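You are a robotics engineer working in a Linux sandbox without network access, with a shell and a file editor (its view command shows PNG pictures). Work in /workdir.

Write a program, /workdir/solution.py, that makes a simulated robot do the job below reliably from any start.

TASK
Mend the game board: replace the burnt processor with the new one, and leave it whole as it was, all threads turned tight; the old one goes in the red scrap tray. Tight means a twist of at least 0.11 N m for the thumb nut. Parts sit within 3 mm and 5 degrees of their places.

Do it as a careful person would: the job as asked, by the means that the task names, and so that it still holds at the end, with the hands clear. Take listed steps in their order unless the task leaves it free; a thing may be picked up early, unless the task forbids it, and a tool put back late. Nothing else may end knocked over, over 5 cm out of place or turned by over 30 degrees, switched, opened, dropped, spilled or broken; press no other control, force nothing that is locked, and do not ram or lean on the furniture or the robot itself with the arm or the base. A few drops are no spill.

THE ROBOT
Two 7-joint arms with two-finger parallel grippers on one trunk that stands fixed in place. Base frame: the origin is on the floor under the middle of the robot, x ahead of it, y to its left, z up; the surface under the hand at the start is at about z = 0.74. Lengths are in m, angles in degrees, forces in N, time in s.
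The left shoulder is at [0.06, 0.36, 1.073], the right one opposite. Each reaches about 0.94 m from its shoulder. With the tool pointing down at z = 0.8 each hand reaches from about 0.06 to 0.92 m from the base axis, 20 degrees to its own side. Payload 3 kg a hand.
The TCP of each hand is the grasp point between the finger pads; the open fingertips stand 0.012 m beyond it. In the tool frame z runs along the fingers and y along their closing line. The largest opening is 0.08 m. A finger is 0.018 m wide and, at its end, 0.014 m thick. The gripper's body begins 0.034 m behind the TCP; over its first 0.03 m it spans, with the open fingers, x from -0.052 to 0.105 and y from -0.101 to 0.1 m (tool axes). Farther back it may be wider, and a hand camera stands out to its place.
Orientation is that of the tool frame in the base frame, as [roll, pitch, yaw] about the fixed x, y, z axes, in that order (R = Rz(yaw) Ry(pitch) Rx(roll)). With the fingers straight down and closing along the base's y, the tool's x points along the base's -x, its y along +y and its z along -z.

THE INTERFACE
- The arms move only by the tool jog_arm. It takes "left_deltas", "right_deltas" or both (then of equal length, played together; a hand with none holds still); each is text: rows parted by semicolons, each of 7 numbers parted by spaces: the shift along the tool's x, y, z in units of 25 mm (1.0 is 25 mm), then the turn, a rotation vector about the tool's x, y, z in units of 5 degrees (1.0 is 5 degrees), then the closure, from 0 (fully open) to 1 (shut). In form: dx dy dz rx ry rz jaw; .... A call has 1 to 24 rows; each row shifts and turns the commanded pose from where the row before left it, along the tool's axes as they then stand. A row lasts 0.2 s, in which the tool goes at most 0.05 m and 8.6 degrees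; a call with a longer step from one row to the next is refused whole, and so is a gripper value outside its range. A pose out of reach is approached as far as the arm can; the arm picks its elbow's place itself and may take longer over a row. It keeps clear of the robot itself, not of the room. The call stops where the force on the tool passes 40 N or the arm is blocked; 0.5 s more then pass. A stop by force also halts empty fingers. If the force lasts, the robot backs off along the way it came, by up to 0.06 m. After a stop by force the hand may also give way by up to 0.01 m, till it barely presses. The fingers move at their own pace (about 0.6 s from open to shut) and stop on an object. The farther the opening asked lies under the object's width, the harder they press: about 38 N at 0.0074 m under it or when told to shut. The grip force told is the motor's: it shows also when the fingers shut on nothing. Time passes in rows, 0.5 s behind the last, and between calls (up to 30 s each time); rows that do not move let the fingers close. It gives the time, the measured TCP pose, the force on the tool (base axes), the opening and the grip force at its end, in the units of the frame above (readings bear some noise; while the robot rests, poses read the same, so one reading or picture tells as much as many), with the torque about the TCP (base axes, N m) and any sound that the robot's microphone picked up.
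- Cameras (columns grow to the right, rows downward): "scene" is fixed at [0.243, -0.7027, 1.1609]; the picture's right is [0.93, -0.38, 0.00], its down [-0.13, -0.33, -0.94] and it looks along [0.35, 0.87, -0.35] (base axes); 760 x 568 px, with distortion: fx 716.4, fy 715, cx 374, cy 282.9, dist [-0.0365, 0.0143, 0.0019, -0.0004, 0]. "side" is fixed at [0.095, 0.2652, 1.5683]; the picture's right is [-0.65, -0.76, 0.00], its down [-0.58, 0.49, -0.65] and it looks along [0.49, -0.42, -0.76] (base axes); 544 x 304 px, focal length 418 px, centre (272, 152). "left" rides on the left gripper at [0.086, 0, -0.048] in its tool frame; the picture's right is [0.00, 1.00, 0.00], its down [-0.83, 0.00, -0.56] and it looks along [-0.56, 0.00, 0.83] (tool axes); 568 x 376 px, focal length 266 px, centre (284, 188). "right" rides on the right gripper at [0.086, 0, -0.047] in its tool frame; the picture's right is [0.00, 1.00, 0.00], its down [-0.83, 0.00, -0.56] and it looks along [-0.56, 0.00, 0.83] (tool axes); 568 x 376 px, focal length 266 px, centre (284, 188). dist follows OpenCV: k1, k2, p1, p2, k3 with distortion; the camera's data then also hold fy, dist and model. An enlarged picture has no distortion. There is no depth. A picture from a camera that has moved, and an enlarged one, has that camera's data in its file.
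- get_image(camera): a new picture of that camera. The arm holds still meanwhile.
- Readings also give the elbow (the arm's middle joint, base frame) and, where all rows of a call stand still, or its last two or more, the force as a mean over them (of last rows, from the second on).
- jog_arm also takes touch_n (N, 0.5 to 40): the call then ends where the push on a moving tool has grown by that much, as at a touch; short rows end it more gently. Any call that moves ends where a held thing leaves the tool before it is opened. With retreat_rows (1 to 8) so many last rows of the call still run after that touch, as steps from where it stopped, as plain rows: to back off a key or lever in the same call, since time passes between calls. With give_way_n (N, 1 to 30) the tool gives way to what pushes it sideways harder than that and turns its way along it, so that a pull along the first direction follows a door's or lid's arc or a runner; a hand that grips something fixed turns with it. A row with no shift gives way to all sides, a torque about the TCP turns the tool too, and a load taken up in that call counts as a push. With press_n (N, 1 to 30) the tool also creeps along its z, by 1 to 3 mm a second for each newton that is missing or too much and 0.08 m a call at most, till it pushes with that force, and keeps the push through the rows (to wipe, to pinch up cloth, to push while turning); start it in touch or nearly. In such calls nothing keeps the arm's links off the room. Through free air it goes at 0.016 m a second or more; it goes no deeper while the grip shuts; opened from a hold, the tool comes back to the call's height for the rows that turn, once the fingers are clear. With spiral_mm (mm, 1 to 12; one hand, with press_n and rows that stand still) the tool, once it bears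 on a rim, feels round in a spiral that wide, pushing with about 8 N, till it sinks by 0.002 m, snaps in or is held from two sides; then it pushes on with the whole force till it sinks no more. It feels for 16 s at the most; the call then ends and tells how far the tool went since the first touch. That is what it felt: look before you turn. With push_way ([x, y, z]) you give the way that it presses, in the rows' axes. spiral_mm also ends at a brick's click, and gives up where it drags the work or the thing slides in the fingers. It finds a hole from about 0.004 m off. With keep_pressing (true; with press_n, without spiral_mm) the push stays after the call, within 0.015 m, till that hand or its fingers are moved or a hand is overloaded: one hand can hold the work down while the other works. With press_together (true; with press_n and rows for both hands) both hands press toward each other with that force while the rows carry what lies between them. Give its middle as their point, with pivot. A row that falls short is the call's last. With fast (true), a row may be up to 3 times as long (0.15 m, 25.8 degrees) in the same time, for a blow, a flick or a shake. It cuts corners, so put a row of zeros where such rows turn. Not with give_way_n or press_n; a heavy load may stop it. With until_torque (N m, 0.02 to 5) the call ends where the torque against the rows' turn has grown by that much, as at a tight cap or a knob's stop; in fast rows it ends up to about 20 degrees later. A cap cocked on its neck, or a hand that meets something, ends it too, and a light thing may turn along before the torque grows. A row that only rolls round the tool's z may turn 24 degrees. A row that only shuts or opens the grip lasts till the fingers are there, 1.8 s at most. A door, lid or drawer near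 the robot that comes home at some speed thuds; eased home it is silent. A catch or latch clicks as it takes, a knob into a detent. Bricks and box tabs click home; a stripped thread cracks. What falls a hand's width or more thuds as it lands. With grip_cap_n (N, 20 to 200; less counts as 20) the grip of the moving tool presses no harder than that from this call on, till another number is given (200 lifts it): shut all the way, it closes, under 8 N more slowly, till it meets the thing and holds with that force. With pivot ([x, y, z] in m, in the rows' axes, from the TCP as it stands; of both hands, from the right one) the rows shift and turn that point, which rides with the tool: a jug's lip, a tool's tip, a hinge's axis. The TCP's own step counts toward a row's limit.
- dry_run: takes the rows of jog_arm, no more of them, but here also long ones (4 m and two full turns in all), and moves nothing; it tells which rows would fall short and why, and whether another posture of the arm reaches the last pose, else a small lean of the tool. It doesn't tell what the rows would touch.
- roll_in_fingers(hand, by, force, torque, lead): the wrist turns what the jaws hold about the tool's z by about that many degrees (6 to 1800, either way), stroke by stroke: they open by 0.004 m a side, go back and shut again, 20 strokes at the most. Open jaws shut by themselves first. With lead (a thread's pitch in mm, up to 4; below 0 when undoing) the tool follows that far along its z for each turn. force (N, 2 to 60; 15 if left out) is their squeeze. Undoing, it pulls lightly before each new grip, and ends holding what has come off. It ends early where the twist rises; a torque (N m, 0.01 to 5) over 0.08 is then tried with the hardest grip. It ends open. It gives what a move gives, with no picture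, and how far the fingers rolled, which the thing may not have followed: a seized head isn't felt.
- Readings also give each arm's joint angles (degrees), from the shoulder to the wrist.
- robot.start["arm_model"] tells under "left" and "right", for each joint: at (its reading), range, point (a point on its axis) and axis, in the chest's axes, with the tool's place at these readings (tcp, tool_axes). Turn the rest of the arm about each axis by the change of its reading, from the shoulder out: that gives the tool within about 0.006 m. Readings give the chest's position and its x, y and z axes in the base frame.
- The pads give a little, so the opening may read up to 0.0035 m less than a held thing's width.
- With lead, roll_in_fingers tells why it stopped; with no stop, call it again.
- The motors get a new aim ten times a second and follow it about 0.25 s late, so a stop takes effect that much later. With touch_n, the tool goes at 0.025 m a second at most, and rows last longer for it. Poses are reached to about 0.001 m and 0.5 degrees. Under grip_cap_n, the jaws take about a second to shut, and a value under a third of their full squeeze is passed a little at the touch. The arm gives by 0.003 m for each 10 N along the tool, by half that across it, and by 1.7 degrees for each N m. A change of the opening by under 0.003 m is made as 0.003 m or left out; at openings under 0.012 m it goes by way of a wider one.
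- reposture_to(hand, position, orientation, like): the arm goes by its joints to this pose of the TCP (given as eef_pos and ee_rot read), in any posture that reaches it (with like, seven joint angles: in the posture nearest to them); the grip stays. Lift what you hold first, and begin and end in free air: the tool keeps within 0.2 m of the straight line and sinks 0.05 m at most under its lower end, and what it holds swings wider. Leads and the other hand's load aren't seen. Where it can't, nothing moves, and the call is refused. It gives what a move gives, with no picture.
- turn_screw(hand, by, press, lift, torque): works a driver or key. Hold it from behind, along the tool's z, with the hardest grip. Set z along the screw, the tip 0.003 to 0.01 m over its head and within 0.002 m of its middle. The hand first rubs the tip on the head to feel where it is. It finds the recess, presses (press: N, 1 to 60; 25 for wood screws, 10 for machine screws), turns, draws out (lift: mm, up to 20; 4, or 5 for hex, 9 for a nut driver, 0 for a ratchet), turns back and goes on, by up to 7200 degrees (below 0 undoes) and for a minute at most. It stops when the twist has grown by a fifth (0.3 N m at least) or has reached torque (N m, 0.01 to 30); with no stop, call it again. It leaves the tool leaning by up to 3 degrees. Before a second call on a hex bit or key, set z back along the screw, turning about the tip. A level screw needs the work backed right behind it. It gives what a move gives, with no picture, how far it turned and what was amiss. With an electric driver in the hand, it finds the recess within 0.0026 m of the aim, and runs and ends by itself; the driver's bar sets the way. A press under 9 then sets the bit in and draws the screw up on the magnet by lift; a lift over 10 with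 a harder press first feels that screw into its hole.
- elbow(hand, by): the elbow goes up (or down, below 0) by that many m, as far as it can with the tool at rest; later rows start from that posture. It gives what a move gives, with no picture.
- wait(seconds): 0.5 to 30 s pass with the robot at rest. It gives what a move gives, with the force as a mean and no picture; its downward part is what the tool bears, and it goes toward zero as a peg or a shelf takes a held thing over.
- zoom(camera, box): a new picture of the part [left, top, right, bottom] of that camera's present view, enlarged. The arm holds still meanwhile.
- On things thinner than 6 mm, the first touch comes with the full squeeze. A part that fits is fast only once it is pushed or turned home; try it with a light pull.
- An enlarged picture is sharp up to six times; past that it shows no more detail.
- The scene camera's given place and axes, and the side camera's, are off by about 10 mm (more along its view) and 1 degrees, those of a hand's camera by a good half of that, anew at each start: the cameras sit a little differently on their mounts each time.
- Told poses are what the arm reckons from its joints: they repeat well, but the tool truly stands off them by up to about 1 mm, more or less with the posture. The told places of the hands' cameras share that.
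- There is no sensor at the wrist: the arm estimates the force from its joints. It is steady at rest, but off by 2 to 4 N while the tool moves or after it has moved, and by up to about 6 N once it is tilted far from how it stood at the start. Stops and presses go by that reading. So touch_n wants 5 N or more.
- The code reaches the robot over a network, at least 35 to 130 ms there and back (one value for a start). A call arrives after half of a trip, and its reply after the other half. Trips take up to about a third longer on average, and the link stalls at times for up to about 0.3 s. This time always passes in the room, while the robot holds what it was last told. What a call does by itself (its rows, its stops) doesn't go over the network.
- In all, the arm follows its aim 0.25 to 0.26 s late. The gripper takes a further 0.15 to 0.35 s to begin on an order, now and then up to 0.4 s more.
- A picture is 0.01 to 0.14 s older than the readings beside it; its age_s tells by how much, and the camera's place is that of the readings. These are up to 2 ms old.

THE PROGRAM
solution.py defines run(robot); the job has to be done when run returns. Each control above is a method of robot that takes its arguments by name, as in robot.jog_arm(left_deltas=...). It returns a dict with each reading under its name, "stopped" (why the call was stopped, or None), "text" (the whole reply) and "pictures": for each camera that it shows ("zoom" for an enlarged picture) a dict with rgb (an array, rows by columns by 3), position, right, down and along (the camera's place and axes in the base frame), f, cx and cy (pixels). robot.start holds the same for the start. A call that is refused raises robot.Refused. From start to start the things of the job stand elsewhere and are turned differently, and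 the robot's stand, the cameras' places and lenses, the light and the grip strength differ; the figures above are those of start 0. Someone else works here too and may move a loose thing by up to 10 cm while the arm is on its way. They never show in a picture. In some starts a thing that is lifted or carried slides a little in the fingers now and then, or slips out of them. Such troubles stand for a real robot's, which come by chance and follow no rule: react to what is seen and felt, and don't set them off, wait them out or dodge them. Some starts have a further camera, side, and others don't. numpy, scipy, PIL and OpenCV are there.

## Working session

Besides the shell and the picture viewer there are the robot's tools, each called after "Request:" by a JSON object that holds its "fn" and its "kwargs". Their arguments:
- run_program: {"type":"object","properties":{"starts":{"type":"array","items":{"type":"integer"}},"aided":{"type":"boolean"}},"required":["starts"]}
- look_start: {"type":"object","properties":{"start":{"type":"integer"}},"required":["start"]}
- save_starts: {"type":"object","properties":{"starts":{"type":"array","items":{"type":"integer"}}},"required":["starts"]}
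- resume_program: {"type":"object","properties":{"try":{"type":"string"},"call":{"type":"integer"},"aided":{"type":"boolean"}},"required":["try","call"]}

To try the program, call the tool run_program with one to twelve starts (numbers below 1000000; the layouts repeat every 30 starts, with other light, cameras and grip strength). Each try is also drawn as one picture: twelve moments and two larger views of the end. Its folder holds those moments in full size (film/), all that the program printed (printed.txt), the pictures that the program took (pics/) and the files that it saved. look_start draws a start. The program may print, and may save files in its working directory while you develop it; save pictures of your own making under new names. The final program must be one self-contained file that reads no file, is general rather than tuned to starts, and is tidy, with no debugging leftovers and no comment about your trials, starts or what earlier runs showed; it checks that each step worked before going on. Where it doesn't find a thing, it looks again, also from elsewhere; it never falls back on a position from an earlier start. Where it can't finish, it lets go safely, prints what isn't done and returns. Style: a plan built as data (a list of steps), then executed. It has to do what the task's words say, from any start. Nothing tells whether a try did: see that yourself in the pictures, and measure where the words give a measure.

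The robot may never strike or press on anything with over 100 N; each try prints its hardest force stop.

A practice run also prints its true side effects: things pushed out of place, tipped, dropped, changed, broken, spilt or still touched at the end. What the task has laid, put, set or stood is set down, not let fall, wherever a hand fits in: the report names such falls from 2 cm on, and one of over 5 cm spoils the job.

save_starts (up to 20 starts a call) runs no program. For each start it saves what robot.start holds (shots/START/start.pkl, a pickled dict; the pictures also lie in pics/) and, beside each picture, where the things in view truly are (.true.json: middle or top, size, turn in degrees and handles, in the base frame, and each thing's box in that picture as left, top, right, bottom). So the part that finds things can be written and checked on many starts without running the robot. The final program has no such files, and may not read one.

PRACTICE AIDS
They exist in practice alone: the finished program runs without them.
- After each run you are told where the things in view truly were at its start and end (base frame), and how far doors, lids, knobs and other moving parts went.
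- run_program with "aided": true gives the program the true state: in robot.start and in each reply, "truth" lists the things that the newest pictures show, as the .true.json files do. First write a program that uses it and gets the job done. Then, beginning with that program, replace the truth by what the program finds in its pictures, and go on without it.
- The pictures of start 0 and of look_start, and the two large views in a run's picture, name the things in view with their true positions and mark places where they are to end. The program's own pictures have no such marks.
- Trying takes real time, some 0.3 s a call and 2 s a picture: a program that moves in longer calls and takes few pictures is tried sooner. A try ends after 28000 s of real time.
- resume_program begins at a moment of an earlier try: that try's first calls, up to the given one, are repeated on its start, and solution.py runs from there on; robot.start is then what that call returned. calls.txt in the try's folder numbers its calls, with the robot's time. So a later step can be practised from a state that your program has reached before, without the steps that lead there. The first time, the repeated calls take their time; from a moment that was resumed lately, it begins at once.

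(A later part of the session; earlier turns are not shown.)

View /workdir/pics/sheet0.png

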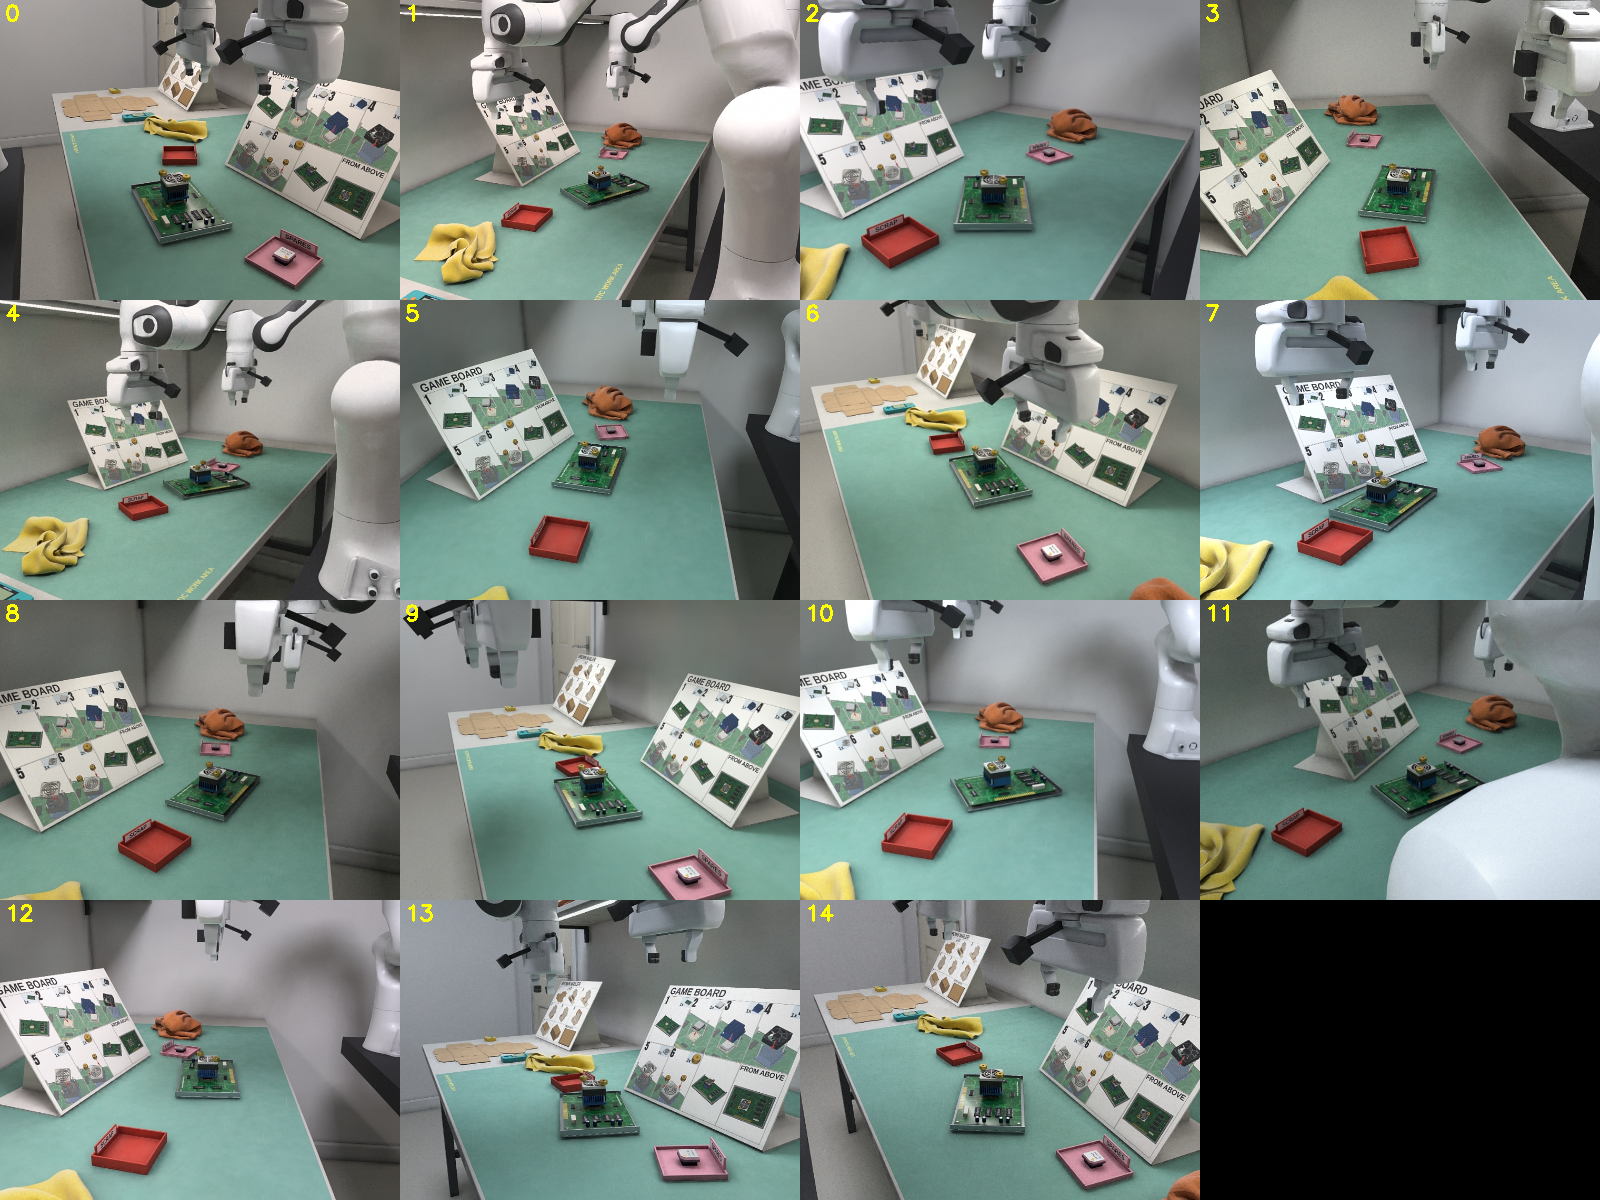

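```bash
mkdir -p /workdir/dev; cd /workdir; cat > dev/base.py <<'E'
import math, pickle
import numpy as np, cv2
from scipy.spatial.transform import Rotation as Rot

def down(yaw, pitch=0.0):
    """tool pointing down; yaw 0: camera on the robot's side; pitch>0 tips fingers toward the camera side"""
    return (Rot.from_euler('z', yaw, degrees=True) * Rot.from_euler('xyz', [180, 0, 180], degrees=True) * Rot.from_euler('y', pitch, degrees=True)).as_matrix()

class Arm:
    def __init__(s, robot, side):
        s.robot, s.side = robot, side
        s.take(robot.start); s.jaw = 1 - s.width/0.08
    def take(s, r):
        s.r = r
        s.p = np.array(r[s.side+'_eef_pos']); s.R = Rot.from_euler('xyz', r[s.side+'_ee_rot'], degrees=True).as_matrix()
        s.f = np.array(r[s.side+'_ft_force']); s.width = r[s.side+'_width']
        return r
    def rows(s, p, R, step=0.04, turn=7.5, jaw=None):
        p = np.array(p, float)
        rv = Rot.from_matrix(s.R.T @ R).as_rotvec()
        n = max(1, math.ceil(np.linalg.norm(p - s.p)/step), math.ceil(np.degrees(np.linalg.norm(rv))/turn))
        out = []
        for i in range(n):
            Ri = s.R @ Rot.from_rotvec(rv*i/n).as_matrix()
            out.append([*(Ri.T @ (p - s.p)/n/0.025), *(np.degrees(rv)/n/5), s.jaw if jaw is None else jaw])
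        return out
    def jog(s, rows, **kw):
        txt = '; '.join(' '.join('%.5f' % v for v in r) for r in rows)
        s.jaw = rows[-1][6]
        r = s.take(s.robot.jog_arm(**{s.side+'_deltas': txt}, **kw))
        return r
    def go(s, p, R=None, step=0.04, turn=7.5, jaw=None, **kw):
        R = s.R if R is None else R
        rows = s.rows(p, R, step, turn, jaw)
        for i in range(0, len(rows), 24):
            r = s.jog(rows[i:i+24], **kw)
            if r['stopped']: print('STOP', r['stopped']); break
        return r
    def grip(s, width, n=1, **kw):
        return s.jog([[0]*6+[1-width/0.08]]*n, **kw)
    def say(s, tag):
        print(tag, 't=%.1f'%s.r['time'], s.p.round(4), s.r[s.side+'_ee_rot'], 'F', s.f, 'M', s.r[s.side+'_moment'], 'w', s.width, 'g', s.r[s.side+'_grasp_force'], 'stop:', s.r['stopped'])

def save(name, pic):
    pickle.dump(pic, open(name+'.pkl','wb'))
    cv2.imwrite(name+'.png', pic['rgb'][:,:,::-1])
def proj(pic, P):
    d = np.asarray(P,float) - pic['position']
    z = d @ pic['along']
    return np.stack([pic['cx'] + pic['f']*(d@pic['right'])/z, pic['cy'] + pic['f']*(d@pic['down'])/z], -1)
def zoom_at(robot, side, pic, P, half):
    u, v = proj(pic, P)
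    return robot.zoom(camera=side, box=[int(u-half*1.5), int(v-half), int(u+half*1.5), int(v+half)])['pictures']['zoom']
E
cat > dev/e1.py <<'E'
def run(robot):
    R = Arm(robot,'right'); L = Arm(robot,'left')
    r = L.go([0.45,0.35,1.05]); print(r['text']); print(r.keys(), r['pictures'].keys())
    R.go([0.47,-0.03,1.02], down(10,-20)); R.say('a')
    p = robot.get_image(camera='right'); print(p['text']); p=p['pictures']['right']; save('leaf',p)
    for i,y in enumerate([0.11,0.02,-0.07,-0.16]):
        for j,(x,z) in enumerate([(0.84,0.91),(0.77,0.80)]):
            save(f'leaf{i}{j}', zoom_at(robot,'right',p,[x-0.2*(y+0.03),y,z],45))
    r=robot.zoom(camera='scene',box=[260,290,440,430]); print(r['text']); save('scene_board',r['pictures']['zoom'])
    R.go([0.487,0.003,0.88], down(0)); R.say('b')
    p = robot.get_image(camera='right')['pictures']['right']; save('b1',p)
    save('b1z', zoom_at(robot,'right',p,[0.487,0.003,0.79],80))
    R.go([0.487+0.07,0.003,0.88], down(0)); R.say('b')
    p = robot.get_image(camera='right')['pictures']['right']; save('b2',p)
    R.go([0.487-0.04,0.003,0.83], down(0)); R.say('b')
    p = robot.get_image(camera='right')['pictures']['right']; save('b3',p)
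    R.go([0.487-0.04,0.003,0.9], down(0))
    R.go([0.6,-0.254,0.83], down(24)); R.say('b')
    p = robot.get_image(camera='right')['pictures']['right']; save('n1',p)
    save('n1z', zoom_at(robot,'right',p,[0.6,-0.254,0.756],50))
    R.go([0.6,-0.254,0.93], down(0))
E
cat dev/base.py dev/e1.py > solution.py
```

```text
(no output)
```

Request:
{"fn": "run_program", "kwargs": {"starts": [0], "aided": true}}

```text
start 0: the program ran to its end; ended at 14 s after 24 calls; force stops 0; side effects: none; picture: runs/003_start0/film.png
truly, at the start (base frame, m): game board middle [0.487, -0.017, 0.776], turned -90.0 degrees; heat sink middle [0.487, 0.003, 0.775], turned -90.0 degrees; cooling fan middle [0.486, 0.003, 0.792], turned -90.0 degrees; fan guard middle [0.486, 0.003, 0.803], turned -90.0 degrees; new processor middle [0.6, -0.254, 0.756], turned -66.0 degrees; thumb nut middle [0.466, 0.023, 0.811], turned -90.0 degrees; thumb nut middle [0.507, -0.017, 0.811], turned -90.0 degrees; burnt processor middle [0.487, 0.003, 0.761], turned -90.0 degrees; game scrap top [0.587, 0.248, 0.744], turned -109.0 degrees; red scrap tray middle [0.587, 0.248, 0.755], turned -109.0 degrees; pink spares tray middle [0.6, -0.254, 0.755], turned -66.0 degrees; game board leaflet middle [0.824, -0.029, 0.873], turned -78.0 degrees; yellow cloth middle [0.639, 0.487, 0.756], its own corners [[0.615, 0.555, 0.741], [0.564, 0.472, 0.741], [0.694, 0.367, 0.741], [0.734, 0.545, 0.741]], 34% lying open; orange t-shirt middle [0.649, -0.53, 0.77], its own corners (two of the hem, then the upper outer ends) [[0.571, -0.509, 0.742], [0.638, -0.559, 0.745], [0.636, -0.615, 0.741], [0.593, -0.441, 0.741]], the middle of its top edge [0.746, -0.555, 0.749], 18% lying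 open
truly, at the end (base frame, m): game board middle [0.487, -0.017, 0.776], turned -90.0 degrees; heat sink middle [0.487, 0.003, 0.775], turned -90.0 degrees; cooling fan middle [0.486, 0.003, 0.792], turned -90.0 degrees; fan guard middle [0.486, 0.003, 0.803], turned -90.0 degrees; new processor middle [0.6, -0.254, 0.756], turned -66.0 degrees; thumb nut middle [0.466, 0.023, 0.811], turned -90.0 degrees; thumb nut middle [0.507, -0.017, 0.811], turned -90.0 degrees; burnt processor middle [0.487, 0.003, 0.761], turned -90.0 degrees; game scrap top [0.587, 0.248, 0.744], turned -109.0 degrees; pink spares tray middle [0.6, -0.254, 0.755], turned -66.0 degrees; orange t-shirt middle [0.649, -0.53, 0.77], its own corners (two of the hem, then the upper outer ends) [[0.571, -0.509, 0.742], [0.638, -0.559, 0.745], [0.636, -0.615, 0.741], [0.593, -0.441, 0.741]], the middle of its top edge [0.746, -0.555, 0.749], 18% lying open; game board leaflet middle [0.824, -0.029, 0.873], turned -78.0 degrees; red scrap tray middle [0.587, 0.248, 0.755], turned -109.0 degrees; yellow cloth middle [0.639, 0.487, 0.756], its own corners [[0.615, 0.555, 0.741], [0.564, 0.472, 0.741], [0.694, 0.367, 0.741], [0.734, 0.545, 0.741]], 34% lying open; teal handheld middle [0.57, 0.66, 0.749], turned 0.0 degrees
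time: 1.8
left_eef_pos: [0.4495, 0.3487, 1.0497]
left_ee_rot: [-179.8, 0.2, -180.0]
left_ft_force: [0.8, -0.9, -0.4]
left_moment: [0.14, -0.1, 0.0]
left_width: 0.08
left_grasp_force: 0.0
left_joint angles: [3.9, -26.6, -2.3, 148.9, -1.0, 57.4, 2.4]
left_elbow: [-0.007, 0.368, 1.3919]
right_eef_pos: [0.5829, -0.2186, 1.0329]
right_ee_rot: [180.0, 0.0, 180.0]
right_ft_force: [-0.3, 0.1, -1.0]
right_moment: [-0.02, -0.23, 0.03]
right_width: 0.08
right_grasp_force: 0.1
right_joint angles: [10.6, 1.3, 4.5, 122.9, -0.1, 55.9, 15.2]
right_elbow: [0.146, -0.3369, 1.3869]
left joints allow a turn about the tool's z of: [260.0, -170.0]
chest position: [0.0, -0.0, 1.0729]
chest axes: [[1.0, 0.0, -0.0002], [0.0, 1.0, 0.0001], [0.0002, -0.0001, 1.0]]
dict_keys(['stopped', 'text', 'time', 'left_eef_pos', 'left_ee_rot', 'left_ft_force', 'left_moment', 'left_width', 'left_grasp_force', 'left_joint angles', 'left_elbow', 'right_eef_pos', 'right_ee_rot', 'right_ft_force', 'right_moment', 'right_width', 'right_grasp_force', 'right_joint angles', 'right_elbow', "left joints allow a turn about the tool's z of", 'chest position', 'chest axes', 'truth', 'pictures']) dict_keys([])
a t=3.6 [ 0.4693 -0.0299  1.0204] [-179.8, 19.8, -170.0] F [-0.4 -1.8 -2.6] M [0.18, -0.22, 0.08] w 0.08 g 0.0 stop: None
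taken
4.05 times; it has an f, cx and cy of its own
b t=5.9 [0.4879 0.0037 0.8796] [179.9, 0.0, -179.9] F [-1.1  1.1  0.2] M [0.0, -0.28, 0.03] w 0.08 g 0.1 stop: None
b t=7.1 [0.5564 0.0021 0.8806] [179.9, 0.0, -179.8] F [ 0.7  0.6 -0.9] M [0.04, 0.0, -0.01] w 0.08 g 0.0 stop: None
b t=8.6 [0.4479 0.0037 0.8301] [179.8, 0.3, -179.9] F [ 1.8 -0.9 -0.7] M [0.12, 0.18, -0.04] w 0.08 g 0.1 stop: None
b t=11.9 [ 0.6    -0.254   0.8294] [179.9, -0.3, -155.8] F [ 0.1 -0.2  0. ] M [0.06, -0.06, 0.04] w 0.08 g 0.0 stop: None
```

```bash
cd /workdir; ls runs/003_start0 runs/003_start0/*/; cat runs/003_start0/calls.txt | cut -c1-150 | head; cat > dev/sheet.py <<'E'
import sys,cv2,numpy as np
out,cols,w=sys.argv[1],int(sys.argv[2]),int(sys.argv[3])
ims=[]
for f in sys.argv[4:]:
    im=cv2.imread(f)
    im=cv2.resize(im,(w,int(im.shape[0]*w/im.shape[1])),interpolation=cv2.INTER_AREA if im.shape[1]>w else cv2.INTER_CUBIC)
    cv2.putText(im,f.split('/')[-1][:-4],(4,16),0,0.55,(0,255,255),1)
    ims.append(im)
h=max(i.shape[0] for i in ims)
ims=[np.pad(i,((0,h-i.shape[0]),(0,0),(0,0))) for i in ims]
while len(ims)%cols: ims.append(ims[0]*0)
cv2.imwrite(out,np.vstack([np.hstack(ims[i:i+cols]) for i in range(0,len(ims),cols)]))
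E
python3 -c "
import cv2,glob
for f in sorted(glob.glob('runs/003_start0/*.png')): print(f,cv2.imread(f).shape)"
```

```text
runs/003_start0:
b1.pkl
b1.png
b1z.pkl
b1z.png
b2.pkl
b2.png
b3.pkl
b3.png
calls.txt
film
film.png
leaf.pkl
leaf.png
leaf00.pkl
leaf00.png
leaf01.pkl
leaf01.png
leaf10.pkl
leaf10.png
leaf11.pkl
leaf11.png
leaf20.pkl
leaf20.png
leaf21.pkl
leaf21.png
leaf30.pkl
leaf30.png
leaf31.pkl
leaf31.png
n1.pkl
n1.png
n1z.pkl
n1z.png
pics
printed.txt
scene_board.pkl
scene_board.png
solution.py

runs/003_start0/film/:
00_0s.png
01_0s.png
02_6s.png
03_6s.png
04_6s.png
05_6s.png
06_12s.png
07_12s.png
08_12s.png
09_12s.png
10_14s.png
11_14s.png

runs/003_start0/pics/:
000_left.json
000_left.png
000_right.json
000_right.png
000_scene.json
000_scene.png
000_side.json
000_side.png
003_right.json
003_right.png
004_zoom.json
004_zoom.png
005_zoom.json
005_zoom.png
006_zoom.json
006_zoom.png
007_zoom.json
007_zoom.png
008_zoom.json
008_zoom.png
009_zoom.json
009_zoom.png
010_zoom.json
010_zoom.png
011_zoom.json
011_zoom.png
012_zoom.json
012_zoom.png
015_right.json
015_right.png
016_zoom.json
016_zoom.png
018_right.json
018_right.png
020_right.json
020_right.png
024_right.json
024_right.png
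025_zoom.json
025_zoom.png
1 1.8 s jog_arm
2 3.6 s jog_arm
3 3.6 s get_image
4 3.7 s zoom
5 3.8 s zoom
6 3.9 s zoom
7 4.0 s zoom
8 4.1 s zoom
9 4.2 s zoom
10 4.3 s zoom
runs/003_start0/b1.png (376, 568, 3)
runs/003_start0/b1z.png (376, 568, 3)
runs/003_start0/b2.png (376, 568, 3)
runs/003_start0/b3.png (376, 568, 3)
runs/003_start0/film.png (1000, 1280, 3)
runs/003_start0/leaf.png (376, 568, 3)
runs/003_start0/leaf00.png (376, 568, 3)
runs/003_start0/leaf01.png (376, 568, 3)
runs/003_start0/leaf10.png (376, 568, 3)
runs/003_start0/leaf11.png (376, 568, 3)
runs/003_start0/leaf20.png (376, 568, 3)
runs/003_start0/leaf21.png (376, 568, 3)
runs/003_start0/leaf30.png (376, 568, 3)
runs/003_start0/leaf31.png (376, 568, 3)
runs/003_start0/n1.png (376, 568, 3)
runs/003_start0/n1z.png (376, 568, 3)
runs/003_start0/scene_board.png (568, 760, 3)
```

```bash
cd /workdir/runs/003_start0; python3 - <<'E'
import cv2
for n in ['leaf']+[f'leaf{i}{j}' for i in range(4) for j in range(2)]:
    cv2.imwrite(f'/workdir/pics/r_{n}.png',cv2.imread(n+'.png')[::-1,::-1])
E
python3 ../../dev/sheet.py /workdir/pics/a.png 3 568 /workdir/pics/r_leaf{00,10,20,30,01,11,21,31,}.png;  python3 ../../dev/sheet.py /workdir/pics/b.png 3 568 b1.png b1z.png b2.png b3.png n1.png n1z.png scene_board.png
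```

```text
(no output)
```

View /workdir/pics/a.png

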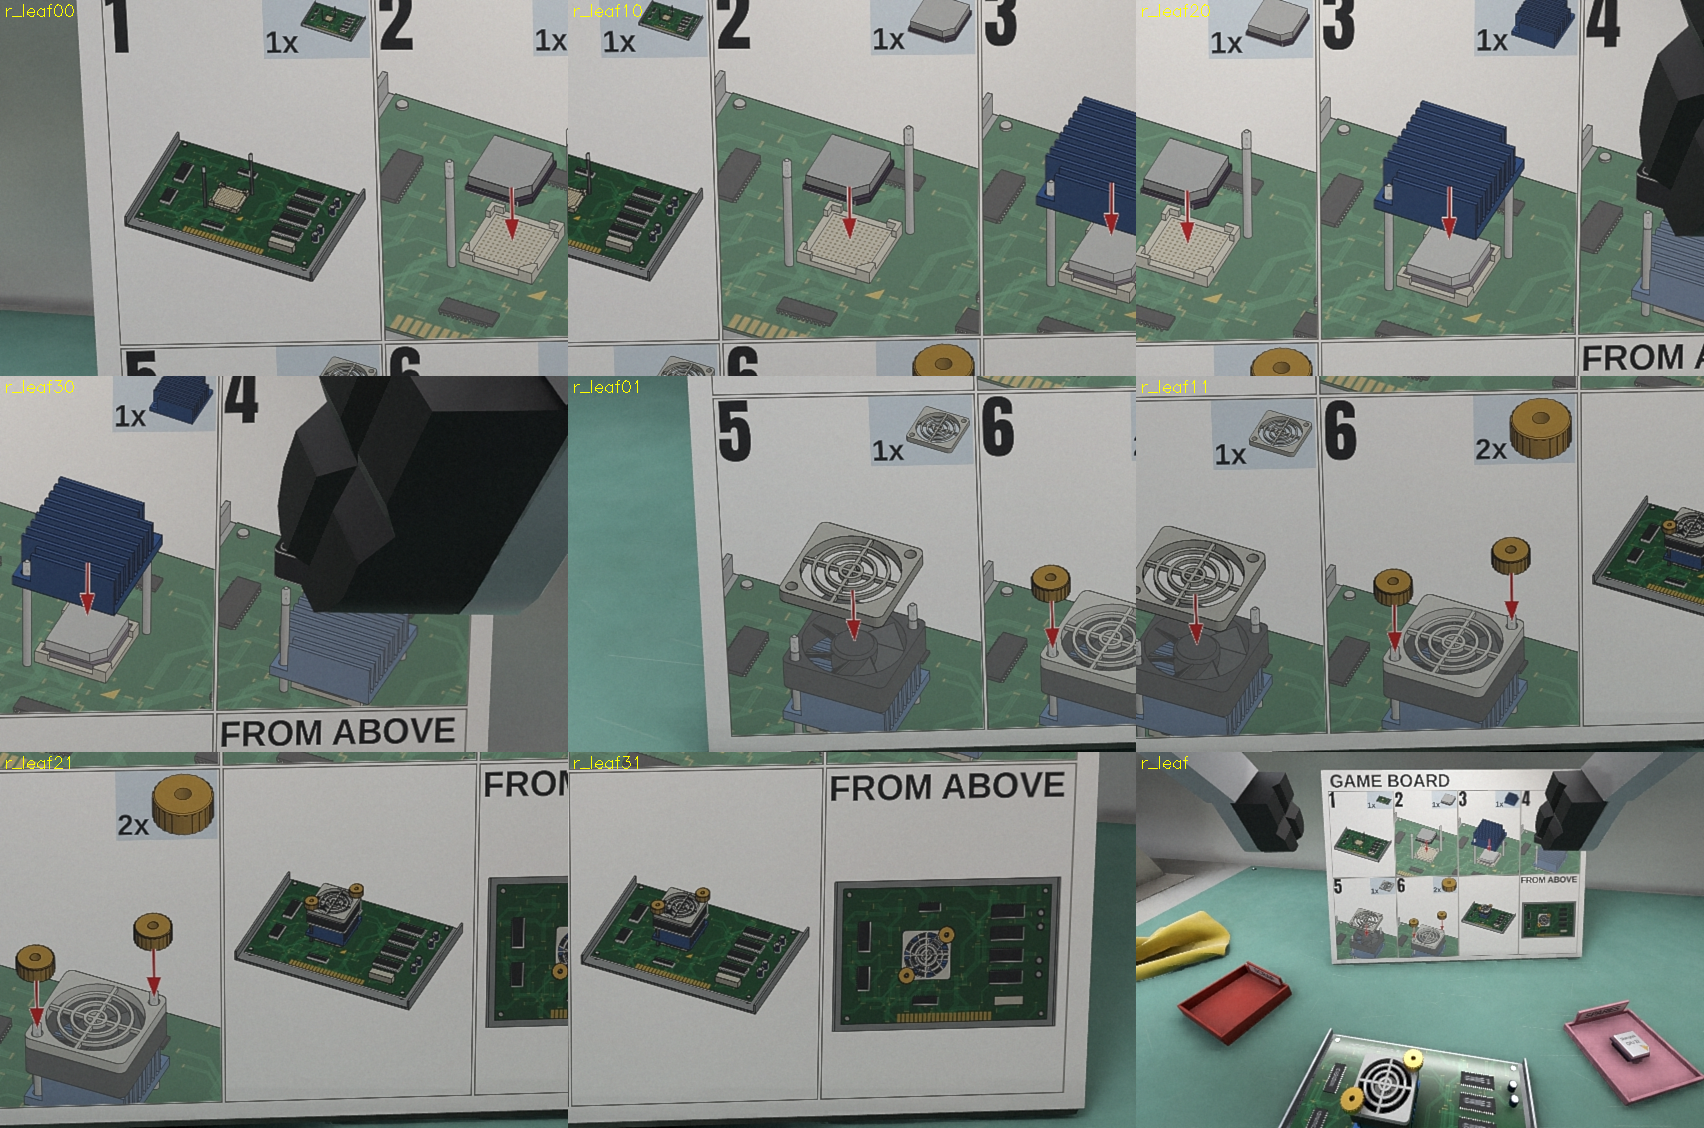

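View /workdir/pics/b.png

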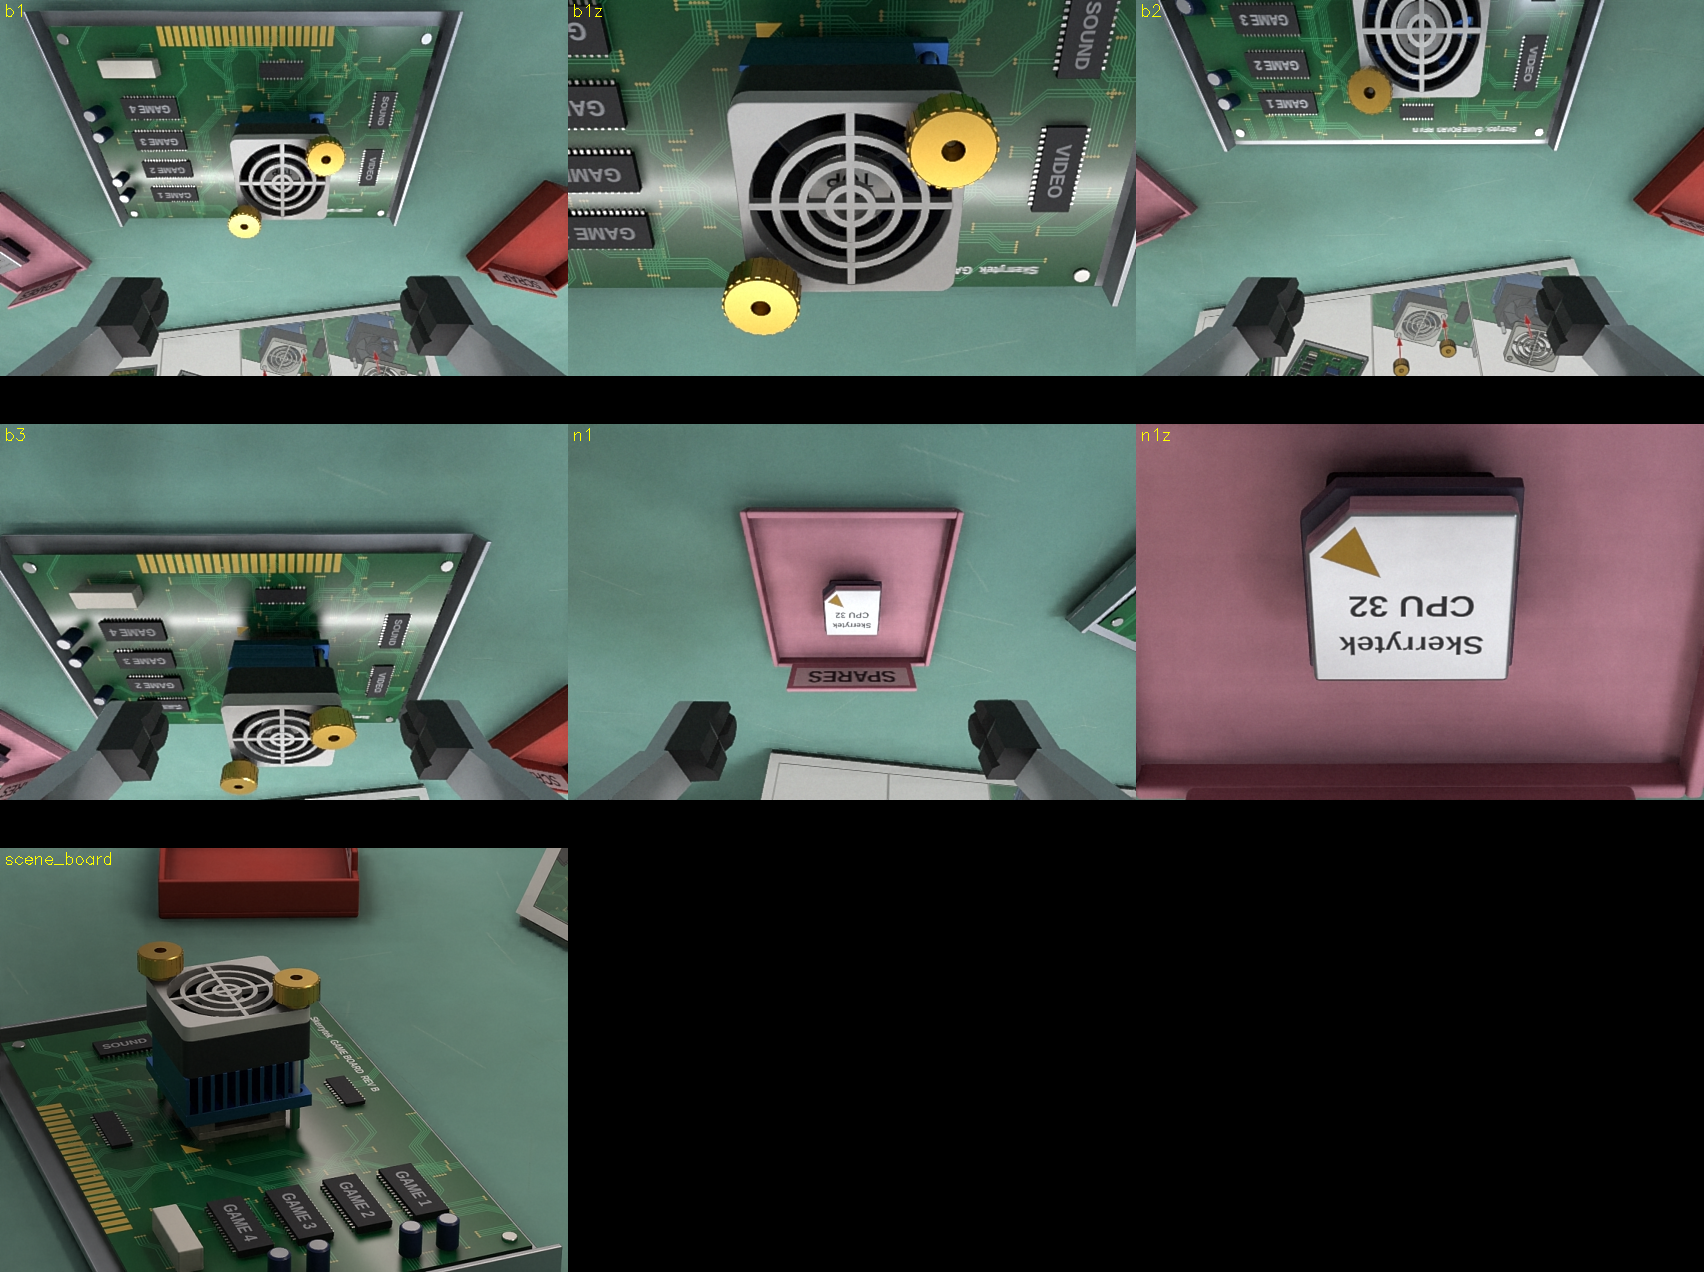

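```bash
cd /workdir; cat >> dev/base.py <<'E'
def truth(r, *names):
    for t in r.get('truth', []) if isinstance(r.get('truth'), list) else r.get('truth', {}).get('things', []):
        if not names or any(n in t['name'] for n in names): print('   T', {k:v for k,v in t.items() if k not in ('box','size')})
def extra(r):
    print('   ', [l for l in r['text'].split('\n') if not l.startswith(('left_','right_','chest','time'))])
def snap(robot, side, name, P=None, half=60):
    r = robot.get_image(camera=side); p = r['pictures'][side]; save(name, p)
    if P is not None: save(name+'z', zoom_at(robot, side, p, P, half))
    return r
E
cat > dev/e2.py <<'E'
def run(robot):
    R = Arm(robot,'right'); L = Arm(robot,'left')
    r = L.go([0.45,0.35,1.05])
    N=[0.4662,0.023]
    R.go([*N,0.86], down(0), jaw=1-0.032/0.08); R.go([*N,0.86], down(0)); R.say('a')
    R.go([*N,0.82], down(0), step=0.01, touch_n=8); R.say('b')
    r=snap(robot,'right','n0',[*N,0.812]); print(type(r['truth'])); truth(r,'nut')
    for i in range(4):
        r=R.take(robot.roll_in_fingers(hand='right', by=-360, lead=-1.0, force=25)); R.say('roll'); extra(r)
        r=snap(robot,'right',f'n{i+1}',[*N,0.812]); truth(r,'nut','board')
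E
cat dev/base.py dev/e2.py > solution.py
```

```text
(no output)
```

Request:
{"fn": "run_program", "kwargs": {"starts": [0], "aided": true}}

```text
start 0: the program ran to its end; ended at 150 s after 18 calls; force stops 0; side effects: none; picture: runs/004_start0/film.png
truly, at the start (base frame, m): game board middle [0.487, -0.017, 0.776], turned -90.0 degrees; heat sink middle [0.487, 0.003, 0.775], turned -90.0 degrees; cooling fan middle [0.486, 0.003, 0.792], turned -90.0 degrees; fan guard middle [0.486, 0.003, 0.803], turned -90.0 degrees; new processor middle [0.6, -0.254, 0.756], turned -66.0 degrees; thumb nut middle [0.466, 0.023, 0.811], turned -90.0 degrees; thumb nut middle [0.507, -0.017, 0.811], turned -90.0 degrees; burnt processor middle [0.487, 0.003, 0.761], turned -90.0 degrees; game scrap top [0.587, 0.248, 0.744], turned -109.0 degrees; red scrap tray middle [0.587, 0.248, 0.755], turned -109.0 degrees; pink spares tray middle [0.6, -0.254, 0.755], turned -66.0 degrees; game board leaflet middle [0.824, -0.029, 0.873], turned -78.0 degrees; yellow cloth middle [0.639, 0.487, 0.756], its own corners [[0.615, 0.555, 0.741], [0.564, 0.472, 0.741], [0.694, 0.367, 0.741], [0.734, 0.545, 0.741]], 34% lying open; orange t-shirt middle [0.649, -0.53, 0.77], its own corners (two of the hem, then the upper outer ends) [[0.571, -0.509, 0.742], [0.638, -0.559, 0.745], [0.636, -0.615, 0.741], [0.593, -0.441, 0.741]], the middle of its top edge [0.746, -0.555, 0.749], 18% lying open
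truly, at the end (base frame, m): game board middle [0.486, -0.017, 0.776], turned -90.0 degrees; heat sink middle [0.486, 0.003, 0.775], turned -90.0 degrees; cooling fan middle [0.486, 0.003, 0.792], turned -90.0 degrees; fan guard middle [0.486, 0.003, 0.803], turned -90.0 degrees; new processor middle [0.6, -0.254, 0.756], turned -66.0 degrees; thumb nut middle [0.466, 0.023, 0.814], turned -127.0 degrees; thumb nut middle [0.506, -0.017, 0.811], turned -90.0 degrees; burnt processor middle [0.486, 0.003, 0.761], turned -90.0 degrees; game scrap top [0.587, 0.248, 0.744], turned -109.0 degrees; red scrap tray middle [0.587, 0.248, 0.755], turned -109.0 degrees; pink spares tray middle [0.6, -0.254, 0.755], turned -66.0 degrees; game board leaflet middle [0.824, -0.029, 0.873], turned -78.0 degrees; yellow cloth middle [0.639, 0.487, 0.756], its own corners [[0.615, 0.555, 0.741], [0.564, 0.472, 0.741], [0.694, 0.367, 0.741], [0.734, 0.545, 0.741]], 34% lying open; teal handheld middle [0.57, 0.66, 0.749], turned 0.0 degrees
[-0.7  0.3 -0.4] M [0.08, -0.16, 0.05] w 0.0262 g 0.0 stop: None
    ['fingers rolled: -360.0', 'strokes: 4']
   T {'name': 'game board', 'centre': [0.486, -0.017, 0.776], 'yaw': -90.0, 'tilt': 0, 'foot_top_z': [0.74, 0.813]}
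   T {'name': 'thumb nut', 'centre': [0.466, 0.023, 0.812], 'yaw': -128.0, 'tilt': 0, 'foot_top_z': [0.806, 0.817]}
   T {'name': 'thumb nut', 'centre': [0.506, -0.017, 0.811], 'yaw': -90.0, 'tilt': 0, 'foot_top_z': [0.806, 0.817]}
   T {'name': 'game board leaflet', 'centre': [0.824, -0.029, 0.873], 'yaw': -78.0, 'tilt': 0, 'foot_top_z': [0.74, 1.005]}
roll t=77.0 [0.466  0.0232 0.8208] [179.8, 0.2, -60.0] F [-0.2  0.7 -0.5] M [-0.04, -0.09, 0.02] w 0.0253 g 0.0 stop: None
    ['fingers rolled: -360.0', 'strokes: 4']
   T {'name': 'game board', 'centre': [0.486, -0.017, 0.776], 'yaw': -90.0, 'tilt': 0, 'foot_top_z': [0.74, 0.813]}
   T {'name': 'thumb nut', 'centre': [0.466, 0.023, 0.812], 'yaw': -128.0, 'tilt': 0, 'foot_top_z': [0.807, 0.818]}
   T {'name': 'thumb nut', 'centre': [0.506, -0.017, 0.811], 'yaw': -90.0, 'tilt': 0, 'foot_top_z': [0.806, 0.817]}
   T {'name': 'game board leaflet', 'centre': [0.824, -0.029, 0.873], 'yaw': -78.0, 'tilt': 0, 'foot_top_z': [0.74, 1.005]}
roll t=113.2 [0.4661 0.0227 0.8211] [179.4, 0.2, -59.9] F [ 0.8 -1.3 -0.5] M [0.01, 0.02, 0.03] w 0.0253 g 0.2 stop: None
    ['fingers rolled: -360.0', 'strokes: 4']
   T {'name': 'game board', 'centre': [0.486, -0.017, 0.776], 'yaw': -90.0, 'tilt': 0, 'foot_top_z': [0.74, 0.813]}
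   T {'name': 'thumb nut', 'centre': [0.466, 0.023, 0.813], 'yaw': -128.0, 'tilt': 0, 'foot_top_z': [0.808, 0.819]}
   T {'name': 'thumb nut', 'centre': [0.506, -0.017, 0.811], 'yaw': -90.0, 'tilt': 0, 'foot_top_z': [0.806, 0.817]}
   T {'name': 'game board leaflet', 'centre': [0.824, -0.029, 0.873], 'yaw': -78.0, 'tilt': 0, 'foot_top_z': [0.74, 1.005]}
roll t=150.0 [0.466  0.0231 0.8218] [179.0, 0.2, -59.8] F [ 0.4  0.  -1.1] M [0.02, 0.03, 0.04] w 0.0253 g 0.0 stop: None
    ['fingers rolled: -360.0', 'strokes: 4']
   T {'name': 'game board', 'centre': [0.486, -0.017, 0.776], 'yaw': -90.0, 'tilt': 0, 'foot_top_z': [0.74, 0.813]}
   T {'name': 'thumb nut', 'centre': [0.466, 0.023, 0.814], 'yaw': -127.0, 'tilt': 0, 'foot_top_z': [0.808, 0.819]}
   T {'name': 'thumb nut', 'centre': [0.506, -0.017, 0.811], 'yaw': -90.0, 'tilt': 0, 'foot_top_z': [0.806, 0.817]}
   T {'name': 'game board leaflet', 'centre': [0.824, -0.029, 0.873], 'yaw': -78.0, 'tilt': 0, 'foot_top_z': [0.74, 1.005]}
```

```bash
cd /workdir/runs/004_start0; head -12 printed.txt; python3 ../../dev/sheet.py /workdir/pics/b.png 3 568 n0.png n0z.png n1z.png n2z.png n4.png n4z.png
```

```text
a t=4.7 [0.4661 0.0222 0.8596] [179.9, 0.0, 180.0] F [ 0.2 -0.1  0.5] M [0.04, -0.17, 0.05] w 0.0316 g 0.1 stop: None
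b t=6.9 [0.4665 0.0235 0.8207] [180.0, 0.0, 180.0] F [-0.8  0.6 -0.1] M [-0.11, -0.16, 0.11] w 0.0316 g 0.0 stop: None
<class 'list'>
   T {'name': 'thumb nut', 'centre': [0.466, 0.023, 0.811], 'yaw': -90.0, 'tilt': 0, 'foot_top_z': [0.806, 0.817]}
   T {'name': 'thumb nut', 'centre': [0.507, -0.017, 0.811], 'yaw': -90.0, 'tilt': 0, 'foot_top_z': [0.806, 0.817]}
roll t=40.8 [0.4664 0.0228 0.8207] [-180.0, 0.0, -60.2] F [-0.7  0.3 -0.4] M [0.08, -0.16, 0.05] w 0.0262 g 0.0 stop: None
    ['fingers rolled: -360.0', 'strokes: 4']
   T {'name': 'game board', 'centre': [0.486, -0.017, 0.776], 'yaw': -90.0, 'tilt': 0, 'foot_top_z': [0.74, 0.813]}
   T {'name': 'thumb nut', 'centre': [0.466, 0.023, 0.812], 'yaw': -128.0, 'tilt': 0, 'foot_top_z': [0.806, 0.817]}
   T {'name': 'thumb nut', 'centre': [0.506, -0.017, 0.811], 'yaw': -90.0, 'tilt': 0, 'foot_top_z': [0.806, 0.817]}
   T {'name': 'game board leaflet', 'centre': [0.824, -0.029, 0.873], 'yaw': -78.0, 'tilt': 0, 'foot_top_z': [0.74, 1.005]}
roll t=77.0 [0.466  0.0232 0.8208] [179.8, 0.2, -60.0] F [-0.2  0.7 -0.5] M [-0.04, -0.09, 0.02] w 0.0253 g 0.0 stop: None
```

View /workdir/pics/b.png

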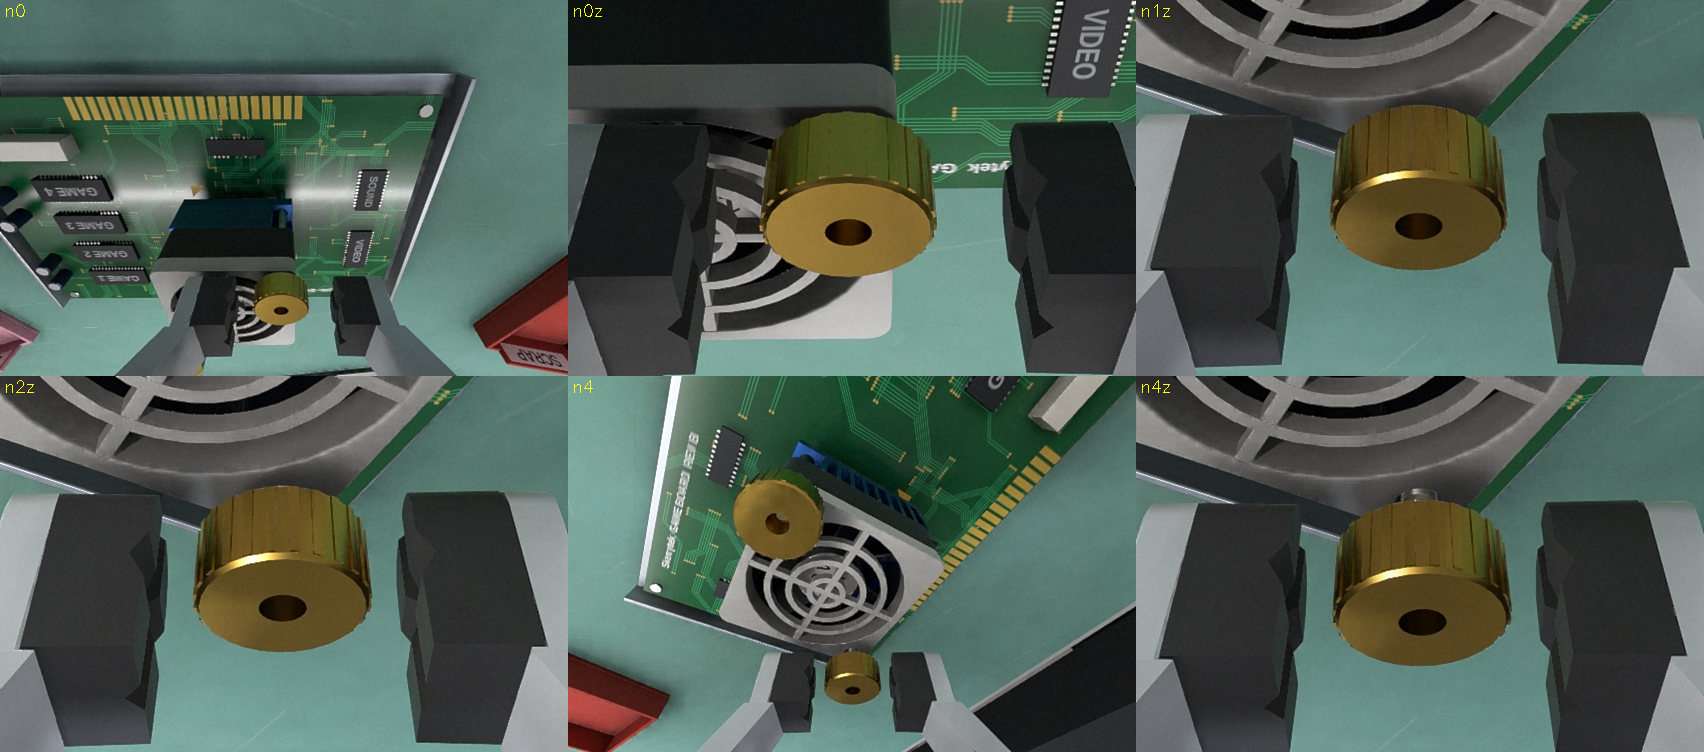

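```bash
cd /workdir; cat > dev/e3.py <<'E'
def run(robot):
    R = Arm(robot,'right')
    N=[0.4662,0.023]
    R.go([*N,0.8228], down(0)); R.say('a')
    r=R.take(robot.roll_in_fingers(hand='right', by=-1800, lead=-0.7, force=15)); R.say('roll'); extra(r)
    r=snap(robot,'right',f'n1',R.p-[0,0,0.008]); truth(r,'nut','board')
E
cat dev/base.py dev/e3.py > solution.py
```

```text
(no output)
```

Request:
{"fn": "resume_program", "kwargs": {"try": "004_start0", "call": 18, "aided": true}}

```text
start 0: the program ran to its end; ended at 204 s after 4 calls; force stops 0; side effects: game nut0 is still touched; picture: runs/005_start0/film.png
truly, at the start (base frame, m): game board middle [0.487, -0.017, 0.776], turned -90.0 degrees; heat sink middle [0.487, 0.003, 0.775], turned -90.0 degrees; cooling fan middle [0.486, 0.003, 0.792], turned -90.0 degrees; fan guard middle [0.486, 0.003, 0.803], turned -90.0 degrees; new processor middle [0.6, -0.254, 0.756], turned -66.0 degrees; thumb nut middle [0.466, 0.023, 0.811], turned -90.0 degrees; thumb nut middle [0.507, -0.017, 0.811], turned -90.0 degrees; burnt processor middle [0.487, 0.003, 0.761], turned -90.0 degrees; game scrap top [0.587, 0.248, 0.744], turned -109.0 degrees; red scrap tray middle [0.587, 0.248, 0.755], turned -109.0 degrees; pink spares tray middle [0.6, -0.254, 0.755], turned -66.0 degrees; game board leaflet middle [0.824, -0.029, 0.873], turned -78.0 degrees; yellow cloth middle [0.639, 0.487, 0.756], its own corners [[0.615, 0.555, 0.741], [0.564, 0.472, 0.741], [0.694, 0.367, 0.741], [0.734, 0.545, 0.741]], 34% lying open; orange t-shirt middle [0.649, -0.53, 0.77], its own corners (two of the hem, then the upper outer ends) [[0.571, -0.509, 0.742], [0.638, -0.559, 0.745], [0.636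, -0.615, 0.741], [0.593, -0.441, 0.741]], the middle of its top edge [0.746, -0.555, 0.749], 18% lying open
truly, at the end (base frame, m): game board middle [0.486, -0.017, 0.776], turned -90.0 degrees; heat sink middle [0.486, 0.003, 0.775], turned -90.0 degrees; cooling fan middle [0.486, 0.003, 0.792], turned -90.0 degrees; fan guard middle [0.486, 0.003, 0.803], turned -90.0 degrees; new processor middle [0.6, -0.254, 0.756], turned -66.0 degrees; thumb nut middle [0.465, 0.023, 0.821], turned -34.0 degrees; thumb nut middle [0.506, -0.017, 0.811], turned -90.0 degrees; burnt processor middle [0.486, 0.003, 0.761], turned -90.0 degrees; game scrap top [0.587, 0.248, 0.744], turned -109.0 degrees; red scrap tray middle [0.587, 0.248, 0.755], turned -109.0 degrees; pink spares tray middle [0.6, -0.254, 0.755], turned -66.0 degrees; game board leaflet middle [0.824, -0.029, 0.873], turned -78.0 degrees; yellow cloth middle [0.639, 0.487, 0.756], its own corners [[0.615, 0.555, 0.741], [0.564, 0.472, 0.741], [0.694, 0.367, 0.741], [0.734, 0.545, 0.741]], 34% lying open
a t=154.1 [0.4657 0.0232 0.8231] [179.9, -0.2, 179.9] F [-1.  -0.9 -1.3] M [0.05, -0.18, -0.04] w 0.0253 g 0.2 stop: None
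roll t=204.1 [0.4655 0.0225 0.8307] [179.6, -0.2, 90.3] F [ 1.2 -0.3 -1. ] M [0.05, 0.08, -0.04] w 0.0161 g 18.1 stop: it has come off its thread and is still held
    ['fingers rolled: -810.0', 'strokes: 5', 'stopped: it has come off its thread and is still held']
   T {'name': 'game board', 'centre': [0.486, -0.017, 0.776], 'yaw': -90.0, 'tilt': 0, 'foot_top_z': [0.74, 0.813]}
   T {'name': 'thumb nut', 'centre': [0.465, 0.023, 0.821], 'yaw': -34.0, 'tilt': 0, 'foot_top_z': [0.815, 0.826]}
   T {'name': 'thumb nut', 'centre': [0.506, -0.017, 0.811], 'yaw': -90.0, 'tilt': 0, 'foot_top_z': [0.806, 0.817]}
   T {'name': 'game board leaflet', 'centre': [0.824, -0.029, 0.873], 'yaw': -78.0, 'tilt': 0, 'foot_top_z': [0.74, 1.005]}
```

```bash
cd /workdir; ls runs; cat runs/005*/printed.txt
```

```text
003_start0
004_start0
005_start0
a t=154.1 [0.4657 0.0232 0.8231] [179.9, -0.2, 179.9] F [-1.  -0.9 -1.3] M [0.05, -0.18, -0.04] w 0.0253 g 0.2 stop: None
roll t=204.1 [0.4655 0.0225 0.8307] [179.6, -0.2, 90.3] F [ 1.2 -0.3 -1. ] M [0.05, 0.08, -0.04] w 0.0161 g 18.1 stop: it has come off its thread and is still held
    ['fingers rolled: -810.0', 'strokes: 5', 'stopped: it has come off its thread and is still held']
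   T {'name': 'game board', 'centre': [0.486, -0.017, 0.776], 'yaw': -90.0, 'tilt': 0, 'foot_top_z': [0.74, 0.813]}
   T {'name': 'thumb nut', 'centre': [0.465, 0.023, 0.821], 'yaw': -34.0, 'tilt': 0, 'foot_top_z': [0.815, 0.826]}
   T {'name': 'thumb nut', 'centre': [0.506, -0.017, 0.811], 'yaw': -90.0, 'tilt': 0, 'foot_top_z': [0.806, 0.817]}
   T {'name': 'game board leaflet', 'centre': [0.824, -0.029, 0.873], 'yaw': -78.0, 'tilt': 0, 'foot_top_z': [0.74, 1.005]}
```

```bash
cd /workdir; cat > dev/e4.py <<'E'
def run(robot):
    R = Arm(robot,'right'); L = Arm(robot,'left')
    r = L.go([0.45,0.35,1.05])
    N=[0.4662,0.023]
    R.go([*N,0.86], down(0), jaw=1-0.032/0.08); R.say('a'); extra(R.r)
    for i in range(2): R.jog([[0]*6+[R.jaw]]); R.say('zero')
    for i in range(4): R.jog([[0.008,0,0,0,0,0,R.jaw]]); R.say('x-0.2')
    for i in range(4): R.jog([[-0.008,0,0,0,0,0,R.jaw]]); R.say('x+0.2')
    for i in range(4): R.go([*N,0.86], down(0)); R.say('corr')
    R.jog([[0,0,0,0,0,4.7,R.jaw]]*7); R.say('roll+'); extra(R.r)
    R.jog([[0,0,0,0,0,-4.7,R.jaw]]*14); R.say('roll-'); extra(R.r)
    R.jog([[0,0,0,0,0,4.7,R.jaw]]*7); R.say('roll+'); extra(R.r)
    for w in (0.024,0.016,0.024):
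        R.grip(w); R.say('grip')
E
cat dev/base.py dev/e4.py > solution.py
```

```text
(no output)
```

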